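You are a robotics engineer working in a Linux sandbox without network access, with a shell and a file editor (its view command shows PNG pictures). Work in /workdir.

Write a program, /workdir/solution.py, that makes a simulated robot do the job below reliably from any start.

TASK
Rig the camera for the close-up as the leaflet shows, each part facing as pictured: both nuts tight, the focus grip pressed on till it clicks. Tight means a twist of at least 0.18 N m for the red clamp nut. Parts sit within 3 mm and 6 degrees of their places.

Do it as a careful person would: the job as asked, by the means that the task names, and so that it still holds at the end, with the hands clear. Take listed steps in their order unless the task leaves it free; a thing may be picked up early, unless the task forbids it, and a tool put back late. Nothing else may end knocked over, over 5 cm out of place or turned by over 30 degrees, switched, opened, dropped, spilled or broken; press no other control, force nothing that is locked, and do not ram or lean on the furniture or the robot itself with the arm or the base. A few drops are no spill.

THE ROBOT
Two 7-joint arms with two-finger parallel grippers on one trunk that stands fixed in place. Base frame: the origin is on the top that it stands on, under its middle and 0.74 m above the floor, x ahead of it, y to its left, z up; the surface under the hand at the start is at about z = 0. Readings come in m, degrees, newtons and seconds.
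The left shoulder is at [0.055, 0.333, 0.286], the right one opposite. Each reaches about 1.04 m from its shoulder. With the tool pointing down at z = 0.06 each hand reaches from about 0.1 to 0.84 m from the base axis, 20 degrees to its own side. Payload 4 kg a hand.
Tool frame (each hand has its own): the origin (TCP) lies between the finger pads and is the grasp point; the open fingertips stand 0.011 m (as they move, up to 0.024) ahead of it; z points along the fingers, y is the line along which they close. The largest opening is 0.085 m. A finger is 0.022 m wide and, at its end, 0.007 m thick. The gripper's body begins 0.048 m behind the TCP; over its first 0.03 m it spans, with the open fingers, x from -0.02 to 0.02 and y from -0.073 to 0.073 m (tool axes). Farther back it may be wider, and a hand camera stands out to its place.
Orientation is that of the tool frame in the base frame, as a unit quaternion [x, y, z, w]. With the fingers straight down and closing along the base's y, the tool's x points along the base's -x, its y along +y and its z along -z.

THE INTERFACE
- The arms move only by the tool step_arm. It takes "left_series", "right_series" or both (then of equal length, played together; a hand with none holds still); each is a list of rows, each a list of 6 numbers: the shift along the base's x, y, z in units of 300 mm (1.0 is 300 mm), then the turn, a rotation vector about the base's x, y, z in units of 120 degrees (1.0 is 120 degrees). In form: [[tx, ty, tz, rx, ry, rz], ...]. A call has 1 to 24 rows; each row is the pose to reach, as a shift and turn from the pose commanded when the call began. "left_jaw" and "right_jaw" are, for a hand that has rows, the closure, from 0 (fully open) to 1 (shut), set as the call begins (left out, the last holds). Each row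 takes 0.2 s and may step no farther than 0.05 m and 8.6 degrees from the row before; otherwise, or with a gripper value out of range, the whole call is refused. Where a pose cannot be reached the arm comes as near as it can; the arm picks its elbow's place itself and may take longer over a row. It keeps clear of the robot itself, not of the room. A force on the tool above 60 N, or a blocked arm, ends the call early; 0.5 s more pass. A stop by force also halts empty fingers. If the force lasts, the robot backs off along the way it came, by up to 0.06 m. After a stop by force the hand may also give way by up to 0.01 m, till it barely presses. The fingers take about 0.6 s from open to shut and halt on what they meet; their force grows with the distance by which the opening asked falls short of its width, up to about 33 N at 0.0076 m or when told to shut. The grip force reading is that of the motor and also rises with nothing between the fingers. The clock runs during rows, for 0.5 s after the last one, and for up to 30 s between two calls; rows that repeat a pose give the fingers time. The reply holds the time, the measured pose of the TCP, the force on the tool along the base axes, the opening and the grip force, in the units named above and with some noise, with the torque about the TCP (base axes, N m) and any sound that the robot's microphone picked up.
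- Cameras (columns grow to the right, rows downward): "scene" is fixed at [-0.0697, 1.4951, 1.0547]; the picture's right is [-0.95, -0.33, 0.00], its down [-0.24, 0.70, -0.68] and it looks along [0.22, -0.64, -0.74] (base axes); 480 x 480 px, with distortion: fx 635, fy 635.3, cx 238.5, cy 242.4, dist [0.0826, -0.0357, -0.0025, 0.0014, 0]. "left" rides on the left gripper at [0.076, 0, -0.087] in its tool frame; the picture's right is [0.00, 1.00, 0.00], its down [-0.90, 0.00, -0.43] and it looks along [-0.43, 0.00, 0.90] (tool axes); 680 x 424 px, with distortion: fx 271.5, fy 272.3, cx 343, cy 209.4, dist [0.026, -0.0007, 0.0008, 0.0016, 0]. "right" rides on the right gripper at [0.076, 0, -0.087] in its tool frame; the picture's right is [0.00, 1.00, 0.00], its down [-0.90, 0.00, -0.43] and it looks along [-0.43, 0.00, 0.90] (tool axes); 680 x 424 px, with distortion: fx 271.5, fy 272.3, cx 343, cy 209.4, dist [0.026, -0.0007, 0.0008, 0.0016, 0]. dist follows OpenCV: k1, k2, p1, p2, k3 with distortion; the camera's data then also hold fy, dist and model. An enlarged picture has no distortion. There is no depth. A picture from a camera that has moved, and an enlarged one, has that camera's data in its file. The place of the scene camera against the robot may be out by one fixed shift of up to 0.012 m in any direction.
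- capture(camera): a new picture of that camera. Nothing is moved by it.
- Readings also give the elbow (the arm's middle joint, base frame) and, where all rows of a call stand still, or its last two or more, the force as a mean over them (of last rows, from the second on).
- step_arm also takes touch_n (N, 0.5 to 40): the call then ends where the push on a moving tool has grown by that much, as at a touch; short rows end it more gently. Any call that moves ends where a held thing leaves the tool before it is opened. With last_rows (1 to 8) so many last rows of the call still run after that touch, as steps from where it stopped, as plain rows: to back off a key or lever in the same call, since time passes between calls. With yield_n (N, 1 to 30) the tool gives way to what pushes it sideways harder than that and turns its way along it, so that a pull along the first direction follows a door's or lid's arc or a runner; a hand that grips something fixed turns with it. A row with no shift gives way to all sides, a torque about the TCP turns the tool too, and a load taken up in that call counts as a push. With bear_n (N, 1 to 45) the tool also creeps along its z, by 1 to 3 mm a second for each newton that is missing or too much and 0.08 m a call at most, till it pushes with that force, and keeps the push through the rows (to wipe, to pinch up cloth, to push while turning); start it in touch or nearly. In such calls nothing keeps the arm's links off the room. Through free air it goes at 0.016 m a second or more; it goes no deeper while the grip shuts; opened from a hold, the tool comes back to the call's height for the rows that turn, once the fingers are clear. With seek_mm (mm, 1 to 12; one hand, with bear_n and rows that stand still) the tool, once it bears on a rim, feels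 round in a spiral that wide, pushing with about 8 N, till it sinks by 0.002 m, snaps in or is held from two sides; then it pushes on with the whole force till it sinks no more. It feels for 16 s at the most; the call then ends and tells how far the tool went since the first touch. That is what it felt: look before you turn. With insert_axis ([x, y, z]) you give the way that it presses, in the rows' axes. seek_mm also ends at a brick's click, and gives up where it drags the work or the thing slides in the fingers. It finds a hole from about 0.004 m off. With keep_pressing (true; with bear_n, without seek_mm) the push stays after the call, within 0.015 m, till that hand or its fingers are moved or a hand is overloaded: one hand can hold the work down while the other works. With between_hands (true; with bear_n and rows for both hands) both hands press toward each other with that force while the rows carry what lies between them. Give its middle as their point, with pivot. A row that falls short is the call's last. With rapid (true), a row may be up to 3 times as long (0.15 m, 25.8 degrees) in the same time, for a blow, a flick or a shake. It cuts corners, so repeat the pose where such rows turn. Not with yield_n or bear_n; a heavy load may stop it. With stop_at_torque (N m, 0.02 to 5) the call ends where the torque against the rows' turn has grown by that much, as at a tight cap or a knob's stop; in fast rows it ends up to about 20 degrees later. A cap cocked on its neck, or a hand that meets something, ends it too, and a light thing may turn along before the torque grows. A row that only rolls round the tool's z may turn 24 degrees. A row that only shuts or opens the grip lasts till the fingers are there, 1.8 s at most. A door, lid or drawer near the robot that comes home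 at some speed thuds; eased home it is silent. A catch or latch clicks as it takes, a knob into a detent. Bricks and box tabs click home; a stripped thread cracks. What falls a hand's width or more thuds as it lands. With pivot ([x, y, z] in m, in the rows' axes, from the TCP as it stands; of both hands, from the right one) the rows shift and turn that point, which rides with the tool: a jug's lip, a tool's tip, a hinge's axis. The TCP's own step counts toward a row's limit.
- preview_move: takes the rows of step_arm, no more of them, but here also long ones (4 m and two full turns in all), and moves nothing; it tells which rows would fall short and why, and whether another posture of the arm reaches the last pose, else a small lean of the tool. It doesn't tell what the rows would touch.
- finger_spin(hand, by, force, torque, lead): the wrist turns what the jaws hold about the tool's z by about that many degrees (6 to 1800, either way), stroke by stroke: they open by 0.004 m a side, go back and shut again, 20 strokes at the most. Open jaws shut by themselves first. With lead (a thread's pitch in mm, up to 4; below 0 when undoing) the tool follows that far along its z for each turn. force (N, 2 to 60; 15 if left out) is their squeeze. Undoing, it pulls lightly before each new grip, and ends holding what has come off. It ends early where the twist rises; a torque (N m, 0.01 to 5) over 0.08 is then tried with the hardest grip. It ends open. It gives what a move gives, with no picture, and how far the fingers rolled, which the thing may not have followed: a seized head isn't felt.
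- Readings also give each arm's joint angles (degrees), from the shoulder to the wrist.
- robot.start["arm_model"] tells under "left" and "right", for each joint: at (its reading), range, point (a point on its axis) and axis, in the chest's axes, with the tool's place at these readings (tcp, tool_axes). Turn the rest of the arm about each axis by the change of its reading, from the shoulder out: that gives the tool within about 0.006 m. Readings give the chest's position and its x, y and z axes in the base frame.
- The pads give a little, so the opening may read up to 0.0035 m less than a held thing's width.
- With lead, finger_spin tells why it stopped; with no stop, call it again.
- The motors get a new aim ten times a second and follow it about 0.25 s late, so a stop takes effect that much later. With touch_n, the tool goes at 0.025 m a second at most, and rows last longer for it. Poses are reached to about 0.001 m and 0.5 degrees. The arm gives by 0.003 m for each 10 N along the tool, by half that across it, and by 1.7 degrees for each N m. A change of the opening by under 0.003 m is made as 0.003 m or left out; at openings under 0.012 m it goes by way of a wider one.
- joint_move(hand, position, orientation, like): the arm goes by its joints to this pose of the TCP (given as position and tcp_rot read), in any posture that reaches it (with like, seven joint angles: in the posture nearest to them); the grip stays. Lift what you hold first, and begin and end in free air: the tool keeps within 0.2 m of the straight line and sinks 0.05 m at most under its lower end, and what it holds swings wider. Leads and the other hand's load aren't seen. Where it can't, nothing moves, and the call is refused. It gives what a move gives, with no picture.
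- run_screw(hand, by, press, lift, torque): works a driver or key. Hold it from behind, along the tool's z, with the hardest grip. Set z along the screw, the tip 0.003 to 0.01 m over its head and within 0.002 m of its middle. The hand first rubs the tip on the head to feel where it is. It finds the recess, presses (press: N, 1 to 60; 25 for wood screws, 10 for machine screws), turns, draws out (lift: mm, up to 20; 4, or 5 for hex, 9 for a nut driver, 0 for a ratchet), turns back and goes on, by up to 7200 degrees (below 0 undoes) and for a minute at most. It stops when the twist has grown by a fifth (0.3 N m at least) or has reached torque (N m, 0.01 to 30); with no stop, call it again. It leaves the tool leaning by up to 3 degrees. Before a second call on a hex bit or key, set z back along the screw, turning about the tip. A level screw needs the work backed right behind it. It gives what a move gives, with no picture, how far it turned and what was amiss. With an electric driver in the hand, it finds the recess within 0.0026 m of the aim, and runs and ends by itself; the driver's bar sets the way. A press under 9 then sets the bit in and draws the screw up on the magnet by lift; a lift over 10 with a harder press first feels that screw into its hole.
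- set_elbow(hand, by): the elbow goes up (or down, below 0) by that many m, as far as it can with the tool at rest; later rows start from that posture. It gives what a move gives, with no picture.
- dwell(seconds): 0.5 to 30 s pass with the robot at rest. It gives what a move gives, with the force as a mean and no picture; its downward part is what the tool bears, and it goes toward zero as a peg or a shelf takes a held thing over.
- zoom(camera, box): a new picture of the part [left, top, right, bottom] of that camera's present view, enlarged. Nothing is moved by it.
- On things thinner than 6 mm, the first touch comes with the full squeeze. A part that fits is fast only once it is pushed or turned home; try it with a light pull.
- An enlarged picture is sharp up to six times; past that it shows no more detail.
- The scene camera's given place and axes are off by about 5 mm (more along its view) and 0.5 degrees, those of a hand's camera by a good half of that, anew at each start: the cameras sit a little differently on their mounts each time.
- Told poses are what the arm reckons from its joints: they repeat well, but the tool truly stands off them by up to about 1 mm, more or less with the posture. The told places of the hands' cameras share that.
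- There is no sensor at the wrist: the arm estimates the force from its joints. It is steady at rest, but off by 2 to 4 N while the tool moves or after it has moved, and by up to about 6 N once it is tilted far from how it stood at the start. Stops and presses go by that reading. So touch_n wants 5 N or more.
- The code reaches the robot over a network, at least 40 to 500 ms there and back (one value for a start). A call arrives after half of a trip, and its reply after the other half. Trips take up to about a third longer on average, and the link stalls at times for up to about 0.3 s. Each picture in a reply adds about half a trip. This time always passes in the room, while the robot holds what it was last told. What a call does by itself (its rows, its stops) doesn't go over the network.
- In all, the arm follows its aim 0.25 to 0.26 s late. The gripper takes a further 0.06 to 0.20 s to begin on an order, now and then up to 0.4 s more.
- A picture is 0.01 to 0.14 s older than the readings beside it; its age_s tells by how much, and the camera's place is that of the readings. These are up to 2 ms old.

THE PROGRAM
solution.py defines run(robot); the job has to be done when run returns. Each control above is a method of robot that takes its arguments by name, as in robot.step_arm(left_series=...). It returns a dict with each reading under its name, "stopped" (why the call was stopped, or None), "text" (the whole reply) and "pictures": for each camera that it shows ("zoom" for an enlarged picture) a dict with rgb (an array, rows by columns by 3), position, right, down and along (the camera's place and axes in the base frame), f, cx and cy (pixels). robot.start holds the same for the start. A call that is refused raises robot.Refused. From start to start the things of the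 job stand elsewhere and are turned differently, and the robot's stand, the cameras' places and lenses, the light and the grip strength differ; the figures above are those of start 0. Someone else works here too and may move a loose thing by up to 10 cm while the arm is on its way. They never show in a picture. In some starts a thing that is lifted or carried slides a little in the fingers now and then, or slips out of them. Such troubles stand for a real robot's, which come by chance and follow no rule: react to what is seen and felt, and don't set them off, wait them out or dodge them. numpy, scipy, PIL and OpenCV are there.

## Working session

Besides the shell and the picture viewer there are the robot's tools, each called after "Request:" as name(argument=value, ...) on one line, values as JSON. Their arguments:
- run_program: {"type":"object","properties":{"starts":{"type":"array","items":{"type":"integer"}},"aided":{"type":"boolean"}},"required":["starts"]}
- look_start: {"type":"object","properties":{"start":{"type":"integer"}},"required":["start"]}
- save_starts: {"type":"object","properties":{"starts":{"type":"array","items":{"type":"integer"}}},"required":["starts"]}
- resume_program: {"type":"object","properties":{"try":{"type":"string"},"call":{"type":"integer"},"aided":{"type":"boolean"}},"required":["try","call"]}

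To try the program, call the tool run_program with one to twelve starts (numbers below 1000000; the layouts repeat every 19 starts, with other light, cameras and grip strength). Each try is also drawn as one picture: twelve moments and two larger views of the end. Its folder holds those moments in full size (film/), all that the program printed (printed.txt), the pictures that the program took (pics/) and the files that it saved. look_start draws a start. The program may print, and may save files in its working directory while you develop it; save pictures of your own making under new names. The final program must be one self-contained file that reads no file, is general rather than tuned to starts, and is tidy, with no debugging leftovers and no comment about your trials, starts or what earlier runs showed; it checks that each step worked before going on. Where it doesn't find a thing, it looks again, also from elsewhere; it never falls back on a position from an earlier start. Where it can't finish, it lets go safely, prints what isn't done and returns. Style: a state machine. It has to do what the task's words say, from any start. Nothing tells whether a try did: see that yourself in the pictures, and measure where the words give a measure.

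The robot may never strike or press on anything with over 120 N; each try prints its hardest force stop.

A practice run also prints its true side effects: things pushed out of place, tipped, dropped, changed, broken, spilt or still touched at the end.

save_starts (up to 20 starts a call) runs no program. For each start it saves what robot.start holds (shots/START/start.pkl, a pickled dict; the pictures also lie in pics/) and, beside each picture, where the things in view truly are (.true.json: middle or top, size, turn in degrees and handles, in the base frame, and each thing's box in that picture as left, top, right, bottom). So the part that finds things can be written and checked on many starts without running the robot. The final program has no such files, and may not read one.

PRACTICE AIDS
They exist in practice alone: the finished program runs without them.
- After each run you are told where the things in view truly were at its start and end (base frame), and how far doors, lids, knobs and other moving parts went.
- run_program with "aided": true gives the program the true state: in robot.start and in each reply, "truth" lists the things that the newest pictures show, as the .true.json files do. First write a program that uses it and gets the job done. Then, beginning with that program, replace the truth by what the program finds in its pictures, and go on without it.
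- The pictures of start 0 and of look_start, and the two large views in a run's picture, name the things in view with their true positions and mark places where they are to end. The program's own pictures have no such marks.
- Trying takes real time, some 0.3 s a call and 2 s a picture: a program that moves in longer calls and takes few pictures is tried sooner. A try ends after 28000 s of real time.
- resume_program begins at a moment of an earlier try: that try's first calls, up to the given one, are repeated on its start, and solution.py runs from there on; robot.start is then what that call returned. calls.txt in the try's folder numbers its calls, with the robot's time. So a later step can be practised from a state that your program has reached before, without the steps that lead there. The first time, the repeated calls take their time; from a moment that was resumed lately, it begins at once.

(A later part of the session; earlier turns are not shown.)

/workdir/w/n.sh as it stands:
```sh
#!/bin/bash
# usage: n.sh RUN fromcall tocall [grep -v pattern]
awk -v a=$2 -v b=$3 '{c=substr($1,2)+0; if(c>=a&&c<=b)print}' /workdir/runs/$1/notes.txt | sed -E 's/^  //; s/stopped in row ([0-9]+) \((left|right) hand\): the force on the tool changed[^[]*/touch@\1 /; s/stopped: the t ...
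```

Request:
run_program(starts=[20,21,22,23,24,25,26,27,28,29], aided=true)

```text
start 20: the program ran to its end; ended at 794 s after 342 calls; force stops 0; side effects: none; picture: runs/022_start20/film.png
truly, at the start (base frame, m): camera sled middle [0.352, 0.06, 0.032], turned -90.0 degrees; carbon rod middle [0.453, 0.06, 0.013], turned -90.0 degrees; rod clamp middle [0.058, 0.102, 0.006], turned 39.0 degrees; carbon rod middle [0.498, 0.06, 0.013], turned -90.0 degrees; rod clamp middle [0.069, -0.096, 0.006], turned 170.0 degrees; film camera middle [0.181, 0.351, 0.041], turned -74.0 degrees; macro lens middle [0.293, 0.295, 0.029], turned -97.0 degrees; filter hood middle [0.405, 0.282, 0.039], turned -161.0 degrees; orange lens filter middle [0.485, -0.14, 0.047], turned -90.0 degrees; green lens filter middle [0.485, -0.18, 0.047], turned -90.0 degrees; memory cartridge middle [0.485, -0.26, 0.022], turned -90.0 degrees; camera battery middle [0.228, 0.233, 0.025], turned -4.0 degrees; accessory bar middle [0.3, -0.185, 0.013], turned -83.0 degrees; little monitor middle [0.17, 0.106, 0.026], turned -81.0 degrees; camera microphone middle [0.186, -0.12, 0.021], turned -155.0 degrees; camera floodlight middle [0.388, -0.287, 0.023], turned 12.0 degrees
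truly, at the end (base frame, m): camera sled middle [0.352, 0.06, 0.032], turned -90.0 degrees; carbon rod middle [0.428, 0.107, 0.032], turned -51.0 degrees; rod clamp middle [0.058, 0.102, 0.006], turned 39.0 degrees; carbon rod middle [0.403, 0.059, 0.045], turned 89.0 degrees; rod clamp middle [0.069, -0.096, 0.006], turned 170.0 degrees; film camera middle [0.181, 0.351, 0.041], turned -74.0 degrees; macro lens middle [0.293, 0.295, 0.029], turned -97.0 degrees; filter hood middle [0.405, 0.282, 0.039], turned -161.0 degrees; orange lens filter middle [0.485, -0.14, 0.047], turned -90.0 degrees; green lens filter middle [0.485, -0.18, 0.047], turned -90.0 degrees; memory cartridge middle [0.485, -0.26, 0.022], turned -90.0 degrees; camera battery middle [0.228, 0.233, 0.025], turned -4.0 degrees; accessory bar middle [0.3, -0.185, 0.013], turned -83.0 degrees; little monitor middle [0.17, 0.106, 0.026], turned -81.0 degrees; camera microphone middle [0.186, -0.12, 0.021], turned -155.0 degrees; camera floodlight middle [0.388, -0.287, 0.023], turned 12.0 degrees
c50 s0 carry: TEST DROP of the rod
c69 s0 grasp: the fingers met something on their way to the rod
c75 s0 grasp: the fingers met something on their way to the rod
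c81 s0 grasp: the fingers met something on their way to the rod
c87 s0 grasp: the fingers met something on their way to the rod
c93 s0 grasp: the fingers met something on their way to the rod
c117 s0 grasp: the fingers met something on their way to the rod
c129 s0 grasp: the fingers met something on their way to the rod
c168 s0 examine: the rod sits askew
c208 s1 choose: no hand can take the rod
c224 s1 choose: no hand can take the rod
c241 s1 choose: no hand can take the rod
c257 s1 search: the rod is not in sight
c267 s1 choose: no hand can take the rod
c284 s1 choose: no hand can take the rod
c290 s1 choose: no hand can take the rod
c307 s1 choose: no hand can take the rod
c323 s1 choose: no hand can take the rod
c340 s1 choose: no hand can take the rod
c340 s1 not fitted: rod, clamp, clamp
END 794.3 {'calls': 342, 'looks': 137} cpu 133 MB 253

start 21: the program ran to its end; ended at 506 s after 238 calls; force stops 0; side effects: none; picture: runs/022_start21/film.png
truly, at the start (base frame, m): camera sled middle [0.352, 0.56, 0.032], turned -90.0 degrees; carbon rod middle [0.453, 0.56, 0.013], turned -90.0 degrees; rod clamp middle [0.169, 0.692, 0.006], turned -16.0 degrees; carbon rod middle [0.498, 0.56, 0.013], turned -90.0 degrees; rod clamp middle [0.379, 0.268, 0.006], turned 97.0 degrees; film camera middle [0.159, 0.81, 0.041], turned 113.0 degrees; macro lens middle [0.413, 0.831, 0.025], turned 101.0 degrees; filter hood middle [0.62, 0.898, 0.039], turned 162.0 degrees; orange lens filter middle [0.485, 0.36, 0.047], turned -90.0 degrees; green lens filter middle [0.485, 0.32, 0.047], turned -90.0 degrees; memory cartridge middle [0.485, 0.24, 0.022], turned -90.0 degrees; camera battery middle [0.556, 0.819, 0.025], turned -144.0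 degrees; accessory bar middle [0.288, 0.333, 0.013], turned -92.0 degrees; little monitor middle [0.077, 0.465, 0.026], turned 78.0 degrees; camera microphone middle [0.246, 0.455, 0.021], turned 85.0 degrees; camera floodlight middle [0.391, 0.19, 0.023], turned 73.0 degrees
truly, at the end (base frame, m): camera sled middle [0.352, 0.56, 0.032], turned -90.0 degrees; carbon rod middle [0.453, 0.56, 0.013], turned -90.0 degrees; rod clamp middle [0.169, 0.692, 0.006], turned -16.0 degrees; carbon rod middle [0.498, 0.56, 0.013], turned -90.0 degrees; rod clamp middle [0.379, 0.268, 0.006], turned 97.0 degrees; film camera middle [0.37, 0.604, 0.081], turned -90.0 degrees; macro lens middle [0.371, 0.542, 0.077], turned -90.0 degrees; filter hood middle [0.62, 0.898, 0.039], turned 162.0 degrees; orange lens filter middle [0.485, 0.36, 0.047], turned -90.0 degrees; green lens filter middle [0.485, 0.32, 0.047], turned -90.0 degrees; memory cartridge middle [0.485, 0.24, 0.022], turned -90.0 degrees; camera battery middle [0.556, 0.819, 0.025], turned -144.0 degrees; accessory bar middle [0.288, 0.333, 0.013], turned -92.0 degrees; little monitor middle [0.077, 0.465, 0.026], turned 78.0 degrees; camera microphone middle [0.246, 0.455, 0.021], turned 85.0 degrees; camera floodlight middle [0.391, 0.19, 0.023], turned 73.0 degrees
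c61 s6 carry: TEST DROP of the grip
c147 s7 carry: TEST DROP of the camera
c195 s8 carry: TEST DROP of the lens
c237 sNone the camera is rigged
END 505.7 {'calls': 238, 'looks': 80} cpu 82 MB 250

start 22: the program ran to its end; ended at 554 s after 178 calls; force stops 0; side effects: none; picture: runs/022_start22/film.png
truly, at the start (base frame, m): camera sled middle [0.352, 0.36, 0.032], turned -90.0 degrees; carbon rod middle [0.453, 0.36, 0.013], turned -90.0 degrees; rod clamp middle [0.322, 0.549, 0.006], turned -97.0 degrees; carbon rod middle [0.498, 0.36, 0.013], turned -90.0 degrees; rod clamp middle [0.407, 0.135, 0.006], turned -158.0 degrees; macro lens middle [0.219, 0.42, 0.025], turned -55.0 degrees; filter hood middle [0.597, 0.655, 0.039], turned -136.0 degrees; orange lens filter middle [0.485, 0.16, 0.047], turned -90.0 degrees; green lens filter middle [0.485, 0.12, 0.047], turned -90.0 degrees; memory cartridge middle [0.485, 0.04, 0.022], turned -90.0 degrees; camera battery middle [0.205, 0.593, 0.025], turned 28.0 degrees; accessory bar middle [0.203, 0.279, 0.013], turned 16.0 degrees; little monitor middle [0.138, 0.027, 0.026], turned 113.0 degrees; camera microphone middle [0.25, 0.034, 0.021], turned 148.0 degrees; camera floodlight middle [0.271, 0.136, 0.023], turned -103.0 degrees; white diffuser middle [0.485, 0.08, 0.034], turned -90.0 degrees
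truly, at the end (base frame, m): camera sled middle [0.352, 0.36, 0.032], turned -90.0 degrees; carbon rod middle [0.453, 0.36, 0.013], turned -90.0 degrees; rod clamp middle [0.322, 0.549, 0.006], turned -97.0 degrees; carbon rod middle [0.498, 0.36, 0.013], turned -90.0 degrees; rod clamp middle [0.407, 0.135, 0.006], turned -158.0 degrees; film camera middle [0.237, 0.387, 0.029], turned -71.0 degrees; macro lens middle [0.125, 0.377, 0.025], turned -62.0 degrees; filter hood middle [0.597, 0.655, 0.039], turned -136.0 degrees; orange lens filter middle [0.485, 0.16, 0.047], turned -90.0 degrees; green lens filter middle [0.485, 0.12, 0.047], turned -90.0 degrees; memory cartridge middle [0.485, 0.04, 0.022], turned -90.0 degrees; camera battery middle [0.205, 0.593, 0.025], turned 28.0 degrees; accessory bar middle [0.203, 0.279, 0.013], turned 16.0 degrees; little monitor middle [0.138, 0.027, 0.026], turned 113.0 degrees; camera microphone middle [0.25, 0.034, 0.021], turned 148.0 degrees; camera floodlight middle [0.271, 0.136, 0.023], turned -103.0 degrees
c48 s7 carry: the left arm stopped: stopped in row 10 (left hand): the held thing left the tool; the commanded pose i
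c86 s7 grasp: the fingers did not close on the camera
c92 s7 choose: no hand can take the camera
c105 s7 grasp: the fingers did not close on the camera
c118 s7 grasp: the fingers did not close on the camera
c131 s7 grasp: the fingers did not close on the camera
c140 s7 grasp: the fingers did not close on the camera
c153 s7 grasp: the fingers did not close on the camera
c166 s7 grasp: the fingers did not close on the camera
c175 s7 grasp: the fingers did not close on the camera
c175 s7 not fitted: camera, cartridge, battery
END 553.7 {'calls': 178, 'looks': 61} cpu 222 MB 254

start 23: the program ran to its end; ended at 522 s after 194 calls; force stops 0; side effects: none; picture: runs/022_start23/film.png
truly, at the start (base frame, m): camera sled middle [0.352, 0.06, 0.032], turned -90.0 degrees; carbon rod middle [0.453, 0.06, 0.013], turned -90.0 degrees; rod clamp middle [0.202, 0.234, 0.006], turned -42.0 degrees; carbon rod middle [0.498, 0.06, 0.013], turned -90.0 degrees; rod clamp middle [0.245, -0.159, 0.006], turned -78.0 degrees; film camera middle [0.188, 0.063, 0.041], turned -44.0 degrees; macro lens middle [0.236, 0.368, 0.025], turned 87.0 degrees; filter hood middle [0.511, 0.324, 0.039], turned 73.0 degrees; orange lens filter middle [0.485, -0.14, 0.047], turned -90.0 degrees; green lens filter middle [0.485, -0.18, 0.047], turned -90.0 degrees; memory cartridge middle [0.485, -0.26, 0.022], turned -90.0 degrees; camera battery middle [0.297, 0.247, 0.025], turned 76.0 degrees; accessory bar middle [0.354, -0.26, 0.013], turned 157.0 degrees; little monitor middle [0.115, -0.043, 0.026], turned -37.0 degrees; camera microphone middle [0.234, -0.086, 0.021], turned -63.0 degrees; camera floodlight middle [0.139, -0.261, 0.023], turned 135.0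 degrees
truly, at the end (base frame, m): camera sled middle [0.352, 0.06, 0.032], turned -90.0 degrees; carbon rod middle [0.449, 0.061, 0.017], turned -94.0 degrees; rod clamp middle [0.202, 0.234, 0.006], turned -42.0 degrees; carbon rod middle [0.499, 0.06, 0.013], turned -91.0 degrees; rod clamp middle [0.245, -0.159, 0.006], turned -78.0 degrees; film camera middle [0.188, 0.063, 0.041], turned -44.0 degrees; macro lens middle [0.236, 0.368, 0.025], turned 87.0 degrees; filter hood middle [0.418, 0.221, 0.05], turned 35.0 degrees; orange lens filter middle [0.485, -0.14, 0.047], turned -90.0 degrees; green lens filter middle [0.485, -0.18, 0.047], turned -90.0 degrees; memory cartridge middle [0.485, -0.26, 0.022], turned -90.0 degrees; camera battery middle [0.297, 0.247, 0.025], turned 76.0 degrees; accessory bar middle [0.354, -0.26, 0.013], turned 157.0 degrees; little monitor middle [0.115, -0.043, 0.026], turned -37.0 degrees; camera microphone middle [0.234, -0.086, 0.021], turned -63.0 degrees; camera floodlight middle [0.139, -0.261, 0.023], turned 135.0 degrees
c51 s11 carry: TEST DROP of the hood
c74 s11 search: the hood is not in sight
c85 s11 choose: no hand can take the hood
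c103 s11 search: the hood is not in sight
c118 s11 inspect: the hood is not where it was
c135 s11 search: the hood is not in sight
c146 s11 choose: no hand can take the hood
c163 s11 search: the hood is not in sight
c175 s11 choose: no hand can take the hood
c192 s11 search: the hood is not in sight
c192 s11 not fitted: hood, orange, green
END 521.5 {'calls': 194, 'looks': 83} cpu 133 MB 254

start 24: the program ran to its end; ended at 412 s after 178 calls; force stops 0; side effects: none; picture: runs/022_start24/film.png
truly, at the start (base frame, m): camera sled middle [0.352, 0.06, 0.032], turned -90.0 degrees; carbon rod middle [0.453, 0.06, 0.013], turned -90.0 degrees; rod clamp middle [0.195, 0.11, 0.006], turned 60.0 degrees; carbon rod middle [0.498, 0.06, 0.013], turned -90.0 degrees; rod clamp middle [0.386, -0.253, 0.006], turned 144.0 degrees; film camera middle [0.204, 0.374, 0.041], turned -13.0 degrees; macro lens middle [0.092, 0.13, 0.025], turned 55.0 degrees; filter hood middle [0.63, 0.35, 0.039], turned -125.0 degrees; orange lens filter middle [0.485, -0.14, 0.047], turned -90.0 degrees; green lens filter middle [0.485, -0.18, 0.047], turned -90.0 degrees; memory cartridge middle [0.485, -0.26, 0.022], turned -90.0 degrees; camera battery middle [0.174, 0.208, 0.025], turned -32.0 degrees; accessory bar middle [0.287, -0.152, 0.013], turned -86.0 degrees; little monitor middle [0.104, -0.048, 0.026], turned 81.0 degrees; camera microphone middle [0.154, -0.25, 0.021], turned 28.0 degrees; camera floodlight middle [0.052, -0.161, 0.023], turned 118.0 degrees
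truly, at the end (base frame, m): camera sled middle [0.352, 0.06, 0.032], turned -90.0 degrees; carbon rod middle [0.453, 0.06, 0.013], turned -90.0 degrees; rod clamp middle [0.195, 0.11, 0.006], turned 60.0 degrees; carbon rod middle [0.498, 0.06, 0.013], turned -90.0 degrees; rod clamp middle [0.386, -0.253, 0.006], turned 144.0 degrees; film camera middle [0.37, 0.104, 0.081], turned -90.0 degrees; macro lens middle [0.092, 0.13, 0.025], turned 55.0 degrees; filter hood middle [0.63, 0.35, 0.039], turned -125.0 degrees; orange lens filter middle [0.485, -0.14, 0.047], turned -90.0 degrees; green lens filter middle [0.485, -0.18, 0.047], turned -90.0 degrees; memory cartridge middle [0.485, -0.26, 0.022], turned -90.0 degrees; camera battery middle [0.174, 0.208, 0.025], turned -32.0 degrees; accessory bar middle [0.37, 0.089, 0.125], turned 90.0 degrees; little monitor middle [0.104, -0.048, 0.026], turned 81.0 degrees; camera microphone middle [0.37, 0.086, 0.147], turned -90.0 degrees; camera floodlight middle [0.052, -0.161, 0.023], turned 118.0 degrees
c84 s14 carry: TEST DROP of the bar
c133 s15 carry: TEST DROP of the microphone
c176 sNone the camera is rigged
END 411.7 {'calls': 178, 'looks': 67} cpu 65 MB 253

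start 25: the program ran to its end; ended at 217 s after 99 calls; force stops 0; side effects: none; picture: runs/022_start25/film.png
truly, at the start (base frame, m): camera sled middle [0.326, 0.359, 0.032], turned -91.0 degrees; carbon rod middle [0.439, 0.355, 0.013], turned -91.0 degrees; rod clamp middle [0.154, 0.436, 0.006], turned -108.0 degrees; carbon rod middle [0.484, 0.354, 0.013], turned -91.0 degrees; rod clamp middle [0.168, 0.178, 0.006], turned -117.0 degrees; macro lens middle [0.528, 0.643, 0.025], turned 150.0 degrees; filter hood middle [0.378, 0.7, 0.039], turned -57.0 degrees; orange lens filter middle [0.485, 0.16, 0.047], turned -90.0 degrees; green lens filter middle [0.485, 0.12, 0.047], turned -90.0 degrees; memory cartridge middle [0.485, 0.04, 0.022], turned -90.0 degrees; camera battery middle [0.402, 0.583, 0.025], turned 8.0 degrees; accessory bar middle [0.309, 0.169, 0.013], turned -91.0 degrees; little monitor middle [0.36, -0.006, 0.026], turned -162.0 degrees; camera microphone middle [0.267, 0.059, 0.021], turned 19.0 degrees; camera floodlight middle [0.366, 0.084, 0.023], turned 50.0 degrees; white diffuser middle [0.485, 0.08, 0.034], turned -90.0 degrees
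truly, at the end (base frame, m): camera sled middle [0.326, 0.359, 0.032], turned -91.0 degrees; carbon rod middle [0.439, 0.355, 0.013], turned -91.0 degrees; rod clamp middle [0.154, 0.436, 0.006], turned -108.0 degrees; carbon rod middle [0.484, 0.354, 0.013], turned -91.0 degrees; rod clamp middle [0.168, 0.178, 0.006], turned -117.0 degrees; film camera middle [0.345, 0.403, 0.081], turned -91.0 degrees; macro lens middle [0.528, 0.643, 0.025], turned 150.0 degrees; filter hood middle [0.378, 0.7, 0.039], turned -57.0 degrees; orange lens filter middle [0.485, 0.16, 0.047], turned -90.0 degrees; green lens filter middle [0.485, 0.12, 0.047], turned -90.0 degrees; memory cartridge middle [0.485, 0.04, 0.022], turned -90.0 degrees; camera battery middle [0.402, 0.583, 0.025], turned 8.0 degrees; accessory bar middle [0.309, 0.17, 0.013], turned -91.0 degrees; little monitor middle [0.36, -0.006, 0.026], turned -162.0 degrees; camera microphone middle [0.267, 0.059, 0.021], turned 19.0 degrees; camera floodlight middle [0.366, 0.084, 0.023], turned 50.0 degrees
c85 s14 carry: there is no free way
c86 s14 carry: there is no free way
c87 s14 carry: there is no free way
c88 s14 carry: there is no free way
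c89 s14 carry: there is no free way
c90 s14 carry: there is no free way
c91 s14 carry: there is no free way
c92 s14 carry: there is no free way
c93 s14 carry: there is no free way
c94 s14 carry: there is no free way
c94 s14 not fitted: bar, floodlight, diffuser
END 216.7 {'calls': 99, 'looks': 33} cpu 58 MB 254

start 26: the program ran to its end; ended at 950 s after 370 calls; force stops 0; side effects: none; picture: runs/022_start26/film.png
truly, at the start (base frame, m): camera sled middle [0.352, 0.16, 0.032], turned -90.0 degrees; carbon rod middle [0.453, 0.16, 0.013], turned -90.0 degrees; rod clamp middle [0.238, 0.184, 0.006], turned 25.0 degrees; carbon rod middle [0.498, 0.16, 0.013], turned -90.0 degrees; rod clamp middle [0.325, -0.059, 0.006], turned 176.0 degrees; film camera middle [0.109, 0.437, 0.041], turned 178.0 degrees; macro lens middle [0.595, 0.455, 0.025], turned -13.0 degrees; filter hood middle [0.311, 0.503, 0.039], turned 75.0 degrees; orange lens filter middle [0.485, -0.04, 0.047], turned -90.0 degrees; green lens filter middle [0.485, -0.08, 0.047], turned -90.0 degrees; memory cartridge middle [0.485, -0.16, 0.022], turned -90.0 degrees; camera battery middle [0.499, 0.422, 0.025], turned 132.0 degrees; accessory bar middle [0.112, 0.086, 0.013], turned 154.0 degrees; little monitor middle [0.024, -0.096, 0.026], turned 17.0 degrees; camera microphone middle [0.345, -0.158, 0.021], turned -130.0 degrees; camera floodlight middle [0.218, -0.138, 0.023], turned 116.0 degrees
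truly, at the end (base frame, m): camera sled middle [0.352, 0.16, 0.032], turned -90.0 degrees; carbon rod middle [0.453, 0.16, 0.013], turned -90.0 degrees; rod clamp middle [0.238, 0.184, 0.006], turned 25.0 degrees; carbon rod middle [0.498, 0.16, 0.013], turned -90.0 degrees; rod clamp middle [0.325, -0.059, 0.006], turned 176.0 degrees; film camera middle [0.37, 0.204, 0.081], turned -90.0 degrees; macro lens middle [0.595, 0.455, 0.025], turned -13.0 degrees; filter hood middle [0.311, 0.503, 0.039], turned 75.0 degrees; orange lens filter middle [0.485, -0.04, 0.047], turned -90.0 degrees; green lens filter middle [0.485, -0.08, 0.047], turned -90.0 degrees; memory cartridge middle [0.485, -0.16, 0.022], turned -90.0 degrees; camera battery middle [0.499, 0.422, 0.025], turned 132.0 degrees; accessory bar middle [0.37, 0.188, 0.125], turned -90.0 degrees; little monitor middle [0.31, 0.188, 0.152], turned -90.0 degrees; camera microphone middle [0.283, -0.148, 0.021], turned -135.0 degrees; camera floodlight middle [0.218, -0.138, 0.023], turned 116.0 degrees
c52 s6 carry: TEST DROP of the grip
c93 s6 grasp: the fingers met something on their way to the grip
c118 s6 grasp: the fingers met something on their way to the grip
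c297 s17 carry: TEST DROP of the monitor
c369 sNone the camera is rigged
END 949.6 {'calls': 370, 'looks': 118} cpu 128 MB 259

start 27: the program ran to its end; ended at 683 s after 244 calls; force stops 0; side effects: none; picture: runs/022_start27/film.png
truly, at the start (base frame, m): camera sled middle [0.352, 0.16, 0.032], turned -90.0 degrees; carbon rod middle [0.453, 0.16, 0.013], turned -90.0 degrees; rod clamp middle [0.444, 0.49, 0.006], turned -42.0 degrees; carbon rod middle [0.498, 0.16, 0.013], turned -90.0 degrees; rod clamp middle [0.204, 0.114, 0.006], turned -41.0 degrees; film camera middle [0.189, 0.44, 0.041], turned -32.0 degrees; macro lens middle [0.226, 0.265, 0.025], turned 176.0 degrees; filter hood middle [0.453, 0.38, 0.039], turned -2.0 degrees; orange lens filter middle [0.485, -0.04, 0.047], turned -90.0 degrees; green lens filter middle [0.485, -0.08, 0.047], turned -90.0 degrees; memory cartridge middle [0.485, -0.16, 0.022], turned -90.0 degrees; camera battery middle [0.534, 0.417, 0.025], turned -170.0 degrees; accessory bar middle [0.276, -0.055, 0.013], turned -96.0 degrees; little monitor middle [0.248, -0.118, 0.026], turned 170.0 degrees; camera microphone middle [0.109, 0.077, 0.021], turned -40.0 degrees; camera floodlight middle [0.34, -0.166, 0.023], turned 161.0 degrees
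truly, at the end (base frame, m): camera sled middle [0.352, 0.16, 0.032], turned -90.0 degrees; carbon rod middle [0.399, 0.161, 0.03], turned 90.0 degrees; rod clamp middle [0.369, 0.295, 0.043], turned -90.0 degrees; carbon rod middle [0.34, 0.161, 0.03], turned -90.0 degrees; rod clamp middle [0.204, 0.114, 0.006], turned -41.0 degrees; film camera middle [0.189, 0.44, 0.041], turned -32.0 degrees; macro lens middle [0.226, 0.265, 0.025], turned 176.0 degrees; filter hood middle [0.453, 0.38, 0.039], turned -2.0 degrees; orange lens filter middle [0.485, -0.04, 0.047], turned -90.0 degrees; green lens filter middle [0.485, -0.08, 0.047], turned -90.0 degrees; memory cartridge middle [0.485, -0.16, 0.022], turned -90.0 degrees; camera battery middle [0.534, 0.417, 0.025], turned -170.0 degrees; accessory bar middle [0.276, -0.055, 0.013], turned -96.0 degrees; little monitor middle [0.248, -0.118, 0.026], turned 170.0 degrees; camera microphone middle [0.105, 0.079, 0.021], turned -47.0 degrees; camera floodlight middle [0.34, -0.166, 0.023], turned 161.0 degrees
c128 s4 inspect: the nut is not where it was
c166 s4 carry: TEST DROP of the nut
c243 sNone the camera is rigged
END 683.4 {'calls': 244, 'looks': 79} cpu 78 MB 260

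start 28: the program ran to its end; ended at 716 s after 288 calls; force stops 0; side effects: none; picture: runs/022_start28/film.png
truly, at the start (base frame, m): camera sled middle [0.343, 0.071, 0.032], turned -88.0 degrees; carbon rod middle [0.453, 0.06, 0.013], turned -90.0 degrees; rod clamp middle [0.174, -0.058, 0.006], turned -162.0 degrees; carbon rod middle [0.498, 0.06, 0.013], turned -90.0 degrees; rod clamp middle [0.3, -0.281, 0.006], turned 155.0 degrees; film camera middle [0.132, 0.198, 0.041], turned -48.0 degrees; macro lens middle [0.335, 0.393, 0.025], turned -150.0 degrees; filter hood middle [0.549, 0.329, 0.039], turned 97.0 degrees; orange lens filter middle [0.485, -0.14, 0.047], turned -90.0 degrees; green lens filter middle [0.485, -0.18, 0.047], turned -90.0 degrees; memory cartridge middle [0.485, -0.26, 0.022], turned -90.0 degrees; camera battery middle [0.443, 0.288, 0.025], turned 150.0 degrees; accessory bar middle [0.307, -0.161, 0.013], turned -83.0 degrees; little monitor middle [0.196, 0.055, 0.026], turned -129.0 degrees; camera microphone middle [0.093, -0.102, 0.021], turned -118.0 degrees; camera floodlight middle [0.395, -0.309, 0.023], turned -101.0 degrees
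truly, at the end (base frame, m): camera sled middle [0.343, 0.071, 0.032], turned -88.0 degrees; carbon rod middle [0.453, 0.06, 0.013], turned -90.0 degrees; rod clamp middle [0.174, -0.058, 0.006], turned -162.0 degrees; carbon rod middle [0.498, 0.06, 0.013], turned -90.0 degrees; rod clamp middle [0.3, -0.281, 0.006], turned 155.0 degrees; film camera middle [0.132, 0.198, 0.041], turned -48.0 degrees; macro lens middle [0.335, 0.393, 0.025], turned -150.0 degrees; filter hood middle [0.365, -0.008, 0.077], turned -88.0 degrees; orange lens filter middle [0.365, 0.005, 0.093], turned -87.0 degrees; green lens filter middle [0.485, -0.18, 0.047], turned -90.0 degrees; memory cartridge middle [0.485, -0.26, 0.022], turned -90.0 degrees; camera battery middle [0.443, 0.288, 0.025], turned 150.0 degrees; accessory bar middle [0.307, -0.161, 0.013], turned -83.0 degrees; little monitor middle [0.196, 0.055, 0.026], turned -129.0 degrees; camera microphone middle [0.093, -0.102, 0.021], turned -118.0 degrees; camera floodlight middle [0.395, -0.309, 0.023], turned -101.0 degrees
c122 s11 carry: TEST DROP of the hood
c135 s11 choose: no hand can take the hood
c142 s11 choose: no hand can take the hood
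c149 s11 choose: no hand can take the hood
c156 s11 choose: no hand can take the hood
c163 s11 choose: no hand can take the hood
c170 s11 choose: no hand can take the hood
c211 s11 inspect: there is no free way to the hood
c286 sNone the camera is rigged
END 715.9 {'calls': 288, 'looks': 95} cpu 202 MB 253

start 29: the program ran to its end; ended at 388 s after 148 calls; force stops 0; side effects: none; picture: runs/022_start29/film.png
truly, at the start (base frame, m): camera sled middle [0.352, 0.16, 0.032], turned -90.0 degrees; carbon rod middle [0.453, 0.16, 0.013], turned -90.0 degrees; rod clamp middle [0.15, 0.18, 0.006], turned 119.0 degrees; carbon rod middle [0.498, 0.16, 0.013], turned -90.0 degrees; film camera middle [0.21, 0.434, 0.041], turned -90.0 degrees; macro lens middle [0.314, 0.425, 0.029], turned -75.0 degrees; filter hood middle [0.449, 0.436, 0.039], turned -108.0 degrees; orange lens filter middle [0.485, -0.04, 0.047], turned -90.0 degrees; green lens filter middle [0.485, -0.08, 0.047], turned -90.0 degrees; memory cartridge middle [0.485, -0.16, 0.022], turned -90.0 degrees; camera battery middle [0.546, 0.504, 0.025], turned -49.0 degrees; accessory bar middle [0.347, -0.042, 0.013], turned -93.0 degrees; little monitor middle [0.367, -0.214, 0.026], turned -142.0 degrees; camera microphone middle [0.247, -0.202, 0.021], turned 159.0 degrees; camera floodlight middle [0.371, -0.114, 0.023], turned -1.0 degrees; white diffuser middle [0.485, -0.12, 0.034], turned -90.0 degrees
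truly, at the end (base frame, m): camera sled middle [0.352, 0.16, 0.032], turned -90.0 degrees; carbon rod middle [0.456, 0.159, 0.013], turned -90.0 degrees; rod clamp middle [0.15, 0.18, 0.006], turned 119.0 degrees; carbon rod middle [0.501, 0.16, 0.013], turned -90.0 degrees; rod clamp middle [0.155, -0.111, 0.006], turned -153.0 degrees; film camera middle [0.37, 0.204, 0.081], turned -90.0 degrees; macro lens middle [0.433, 0.208, 0.035], turned -90.0 degrees; filter hood middle [0.449, 0.436, 0.039], turned -108.0 degrees; orange lens filter middle [0.485, -0.04, 0.047], turned -90.0 degrees; green lens filter middle [0.485, -0.08, 0.047], turned -90.0 degrees; memory cartridge middle [0.485, -0.16, 0.022], turned -90.0 degrees; camera battery middle [0.546, 0.504, 0.025], turned -49.0 degrees; accessory bar middle [0.347, -0.042, 0.013], turned -93.0 degrees; little monitor middle [0.367, -0.214, 0.026], turned -142.0 degrees; camera microphone middle [0.247, -0.202, 0.021], turned 159.0 degrees; camera floodlight middle [0.371, -0.114, 0.023], turned -1.0 degrees
c77 s8 carry: TEST DROP of the lens
c91 s8 choose: no hand can take the lens
c98 s8 choose: no hand can take the lens
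c105 s8 choose: no hand can take the lens
c112 s8 choose: no hand can take the lens
c119 s8 choose: no hand can take the lens
c126 s8 choose: no hand can take the lens
c133 s8 choose: no hand can take the lens
c140 s8 choose: no hand can take the lens
c147 s8 choose: no hand can take the lens
c147 s8 not fitted: lens, battery
END 387.6 {'calls': 148, 'looks': 58} cpu 86 MB 260
```

```bash
cd /workdir; w/n.sh 022_start25 60 86; tail -16 runs/022_start25/log.txt | head -8 | cut -c1-260; echo; w/n.sh 022_start22 35 135 | cut -c1-200
```

```text
c62 v24 sled 0.741 [-0.2 0 0.3 0 0.1 0.1]
c62 v24 appraise [e0.85 c0.78 x2.0 s0.68] [0.1 0.3 0.6] [e0.84 c0.78 x2.0 s0.68] [0.2 0.3 0.6] 0.268
c76 v30 calibrated right bar [-0.8 -1.3 -1.9 2.3 0.8 1.6] [308.8 169 0] 89.329
c76 v30 == t=169 step 14 bar right l24/24 tilt 0/0 w26 open 44/44 cost 5.0 STAGE
c80 v32 inspect [e0.86 c0.76 x2.0 s0.68] [e0.81 c0.92 x1.0 s0.70] (0.0003 0.0113) [309.1 169.2 -0.1]
c83 v32 gripped None 0.0260 25.300 [-0.4 -0.2 0.3 -1.3 -3.9 -2.7]
c84 v33 in hand [e0.86 c0.78 x0.9 s0.66] [-0.6 0 0] [0 -0.1 -0.1]
c85 v33 !! carry: there is no free way
c86 v33 !! carry: there is no free way
84 t=183.2 grasp zoom {'camera': 'right', 'box': [45, 47, 642, 419]} p=[0.2773, 0.1693, 0.0301] F=[2.6, 1.6, 3.1] w=0.026 q=[84.7, 49.1, 8.2, 93.5, 29.9, 37.4, -104.2] 
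85 t=185.0 grasp step_arm {'right_series': 5} p=[0.2605, 0.1695, 0.0787] F=[-0.6, -0.6, -2.0] w=0.026 q=[85.7, 43.8, 6.9, 93.0, 28.2, 43.5, -102.3] 
86 t=187.2 recover step_arm {'right_series': 1} p=[0.2613, 0.1695, 0.0832] F=[0.2, -0.4, -1.4] w=0.026 q=[85.6, 43.3, 6.8, 92.8, 28.1, 44.0, -101.9] 
87 t=189.5 recover step_arm {'right_series': 1} p=[0.2611, 0.1698, 0.0881] F=[2.2, 2.4, -1.9] w=0.026 q=[85.5, 42.8, 6.7, 92.6, 27.9, 44.6, -101.6] 
88 t=191.9 recover step_arm {'right_series': 1} p=[0.2614, 0.1692, 0.0935] F=[2.1, 0.4, -2.0] w=0.026 q=[85.4, 42.3, 6.6, 92.5, 27.8, 45.2, -101.2] 
89 t=194.1 recover step_arm {'right_series': 1} p=[0.2617, 0.1695, 0.0984] F=[2.2, 2.7, -3.0] w=0.026 q=[85.3, 41.8, 6.5, 92.2, 27.6, 45.9, -100.8] 
90 t=196.3 recover step_arm {'right_series': 1} p=[0.2616, 0.1697, 0.1032] F=[0.8, 0.8, -2.1] w=0.026 q=[85.2, 41.3, 6.4, 92.1, 27.5, 46.4, -100.5] 
91 t=198.5 recover step_arm {'right_series': 1} p=[0.2608, 0.1694, 0.1085] F=[1.3, 1.3, -2.8] w=0.026 q=[85.3, 40.8, 6.3, 91.8, 27.3, 47.2, -100.2] 

c37 v15 calibrated left sled [-0.1 -0.2 1.8 1.5 -3.5 -2.3] [371.4 360.7 0] -90.038
c37 v15 == t=70 step 7 camera left l12/12 tilt 0/0 w58 open 76/66 cost 0.2 
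c42 v17 inspect [e0.84 c0.75 x2.0 s0.66] [e0.84 c0.87 x1.0 s0.69] (0.0005 0.137) [115.4 536.1 0.4]
c45 v17 gripped None 0.0580 24.400 [-0.1 0.1 -0.4 -0.2 1.5 0.1]
c46 v18 in hand [e0.92 c0.88 x1.0 s0.77] [-0.4 0.5 0] [-0.1 0 0.1]
c48 v18 !! carry: the left arm stopped: stopped in row 10 (left hand): the held thing left the tool; the commanded pose is now the measured one
c55 v21 looked round ['camera'] []
c62 v24 sled 0.673 [0.1 -0.1 -0.2 0.4 -0.8 0.5]
c79 v32 searched []
c79 v32 == t=188 step 7 camera left l45/45 tilt 90/90 w70 open 85/85 cost 6.9 STAGE
c83 v34 inspect [e0.74 c0.69 x2.0 s0.55] [e0.60 c0.76 x1.0 s0.45] (0.0007 0.155) [277.6 494.1 29.2]
c86 v34 gripped None 0.0000 14.700 [1.5 0.5 5.2 -0.8 4.1 1.3]
c86 v34 !! grasp: the fingers did not close on the camera
c88 v34 == t=232 step 7 camera left l45/45 tilt 90/90 w70 open 85/85 cost 6.9 STAGE
c92 v36 inspect [e0.81 c0.67 x2.0 s0.59] [e0.71 c0.76 x1.0 s0.54] (0.0051 0.0873) [276.5 489.1 29.2]
c92 v36 !! choose: no hand can take the camera
c98 v39 looked round [] [('camera', array([241.1, 469.3, 29.1]), 89.99949066262117)]
c98 v39 == t=273 step 7 camera left l30/30 tilt 90/90 w70 open 85/85 cost 5.2 STAGE
c102 v41 inspect [e0.81 c0.70 x2.0 s0.61] [e0.77 c0.81 x1.0 s0.61] (0.0005 0.187) [276.3 489.2 29.3]
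c105 v41 gripped None 0.0123 6.000 [1.7 0.5 8.5 -21.1 -10.4 -3]
c105 v41 !! grasp: the fingers did not close on the camera
c107 v41 == t=307 step 7 camera left l30/30 tilt 90/90 w70 open 85/85 cost 5.2 STAGE
c111 v43 inspect [e0.83 c0.70 x1.9 s0.63] [e0.78 c0.79 x1.0 s0.61] (0.0355 1.628) [285.2 454.8 29.4]
c111 v43 == t=321 step 7 camera left l30/30 tilt 90/90 w70 open 85/85 cost 5.2 STAGE
c115 v45 inspect [e0.78 c0.70 x2.0 s0.59] [e0.68 c0.83 x1.0 s0.55] (0.0002 0.146) [285.1 454.8 29.5]
c118 v45 gripped None 0.0000 14.600 [0.4 0.2 7.9 4.3 3.6 0.6]
c118 v45 !! grasp: the fingers did not close on the camera
c120 v45 == t=355 step 7 camera left l30/30 tilt 90/90 w70 open 85/85 cost 5.2 STAGE
c124 v47 inspect [e0.79 c0.67 x2.0 s0.58] [e0.75 c0.81 x1.0 s0.59] (0.0158 1.971) [274.9 466.8 29.3]
c124 v47 == t=367 step 7 camera left l30/30 tilt 90/90 w70 open 85/85 cost 5.2 STAGE
c128 v49 inspect [e0.81 c0.70 x2.0 s0.61] [e0.74 c0.81 x1.0 s0.58] (0.0005 0.0807) [275.4 467 29.4]
c131 v49 gripped None 0.0000 18.200 [1.2 1.2 8 5.7 1.7 -6]
c131 v49 !! grasp: the fingers did not close on the camera
c133 v49 == t=399 step 7 camera left l30/30 tilt 90/90 w70 open 85/85 cost 5.2 STAGE
```

```bash
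cd /workdir; python3 w/show.py 022_start25 33 022_start22 20 21 22 23 26
```

```text
(no output)
```

View /workdir/w/a.png

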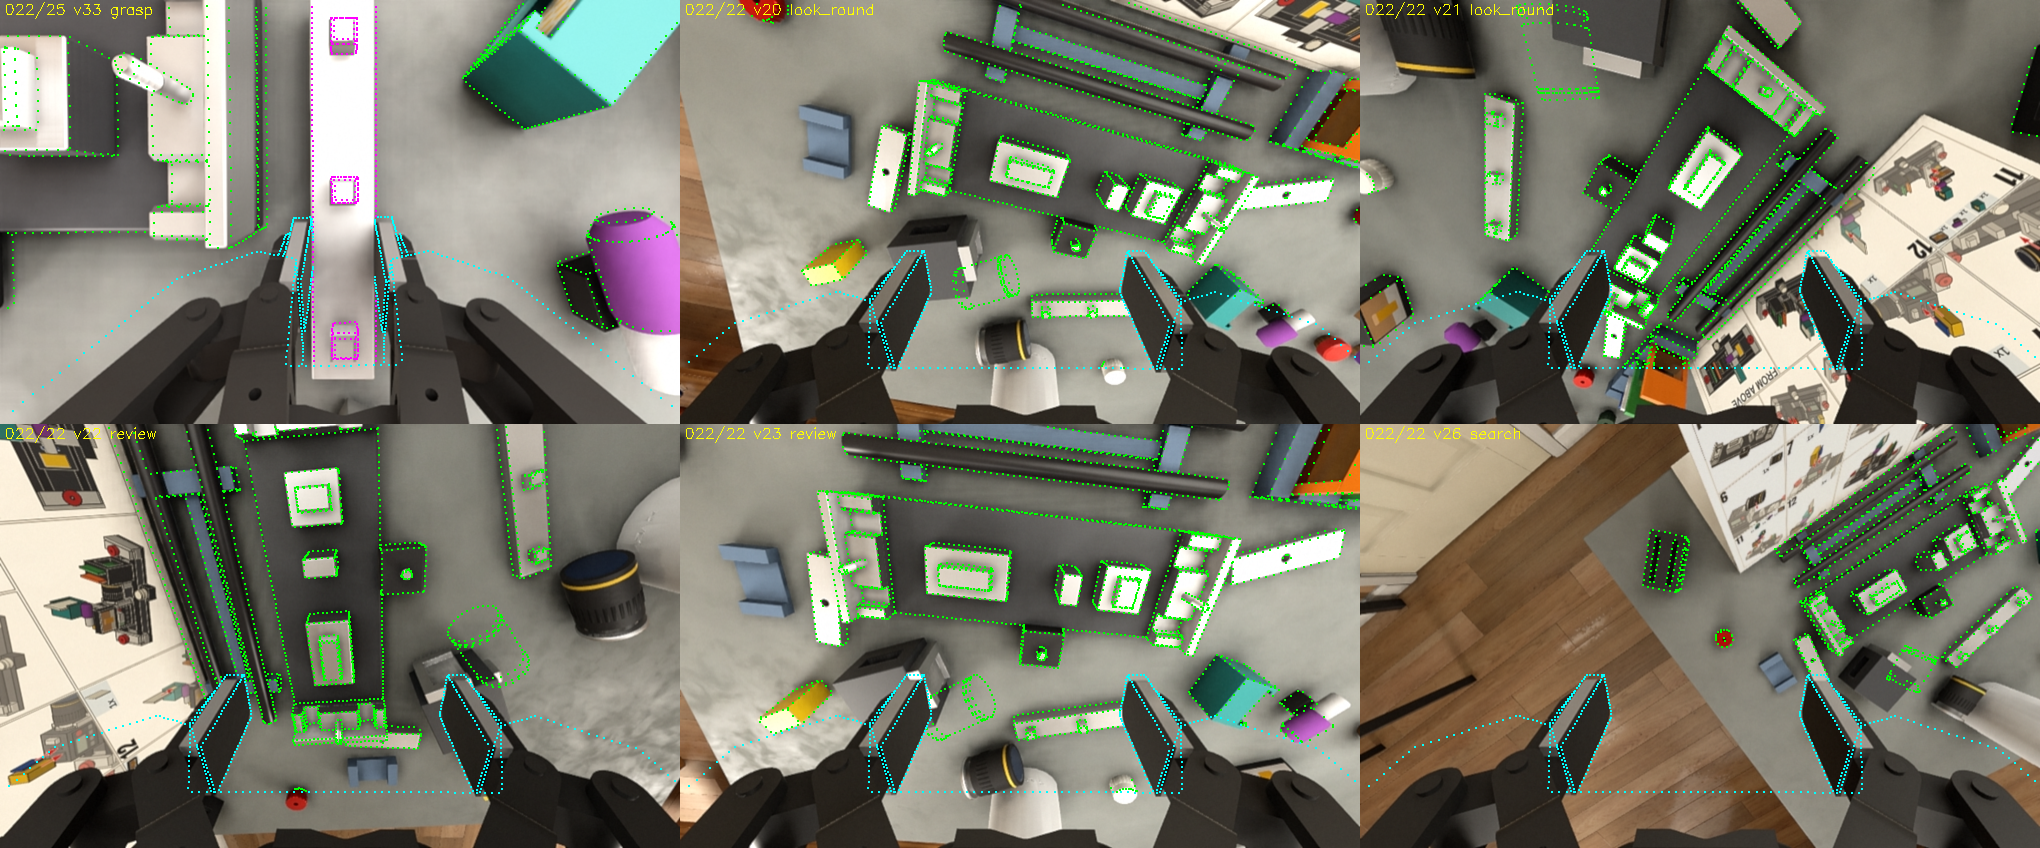

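```bash
cd /workdir; python3 w/show.py 022_start22 33 34 40 41 44 45;  sed -n '84,87p;103,106p' runs/022_start22/log.txt | cut -c1-250; sed -n 47,49p runs/022_start22/log.txt | cut -c1-330
```

```text
84 t=222.5 grasp step_arm {'left_series': 1, 'left_jaw': 0.0} p=[0.3102, 0.5067, 0.1269] F=[0.6, 0.0, 0.7] w=0.0852 q=[-30.2, 46.6, -0.9, 90.1, 6.2, 88.0, 5.2] 
85 t=226.2 grasp step_arm {'left_series': 15, 'touch_n': 7.0} p=[0.264, 0.4892, 0.0773] F=[0.9, -1.6, 0.8] w=0.0852 q=[-30.9, 48.1, -0.5, 101.4, 6.9, 75.3, 4.5] 
86 t=228.6 grasp step_arm {'left_series': 1, 'left_jaw': 1.0} p=[0.2659, 0.4893, 0.0822] F=[1.1, -0.4, 13.0] w=0.0 q=[-30.8, 47.8, -0.5, 100.8, 6.8, 76.3, 4.4] 
87 t=230.0 recover step_arm {'left_series': 1, 'left_jaw': 0.86} p=[0.2657, 0.4895, 0.0826] F=[-0.9, -1.7, 1.0] w=0.0116 q=[-30.8, 47.7, -0.4, 100.9, 6.8, 76.4, 4.4] 
103 t=298.5 grasp step_arm {'left_series': 1, 'left_jaw': 0.0} p=[0.2755, 0.4885, 0.136] F=[0.2, -0.7, 0.2] w=0.0852 q=[-53.4, 35.8, -32.2, 108.1, 18.5, 73.0, -10.9] 
104 t=301.9 grasp step_arm {'left_series': 14, 'touch_n': 7.0} p=[0.2434, 0.4759, 0.0759] F=[0.3, -1.0, 1.1] w=0.0852 q=[-53.1, 40.4, -29.8, 117.2, 23.0, 60.3, -14.8] 
105 t=303.6 grasp step_arm {'left_series': 1, 'left_jaw': 1.0} p=[0.2454, 0.4765, 0.0842] F=[-1.0, 1.3, 4.4] w=0.0123 q=[-54.2, 39.5, -30.5, 116.4, 21.8, 61.7, -12.9] stopped in row 1 (left hand): the held thing left the tool; the commanded pose is n
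106 t=305.2 recover step_arm {'left_series': 1, 'left_jaw': 0.72} p=[0.2464, 0.4749, 0.0839] F=[-1.3, -1.3, 0.2] w=0.0241 q=[-53.7, 39.5, -30.4, 116.5, 21.8, 61.6, -13.5] 
47 t=121.0 grasp step_arm {'left_series': 5} p=[0.1216, 0.5449, 0.1158] F=[0.1, -1.1, -3.6] w=0.058 q=[-37.4, 19.6, 40.5, 133.1, -11.2, 43.5, 32.4] 
48 t=123.8 carry step_arm {'left_series': 10} p=[0.3709, 0.4132, 0.1469] F=[-0.8, -1.8, -0.1] w=0.0 q=[4.0, 20.8, 37.9, 120.9, -28.9, 52.6, -37.7] stopped in row 10 (left hand): the held thing left the tool; the commanded pose is now the measured one
49 t=128.5 look_round step_arm {'left_series': 20, 'left_jaw': 0.0} p=[0.3707, 0.4132, 0.1892] F=[0.0, 0.8, 0.9] w=0.0852 q=[-5.1, 11.1, 9.3, 118.6, 0.7, 50.9, 71.9] 
```

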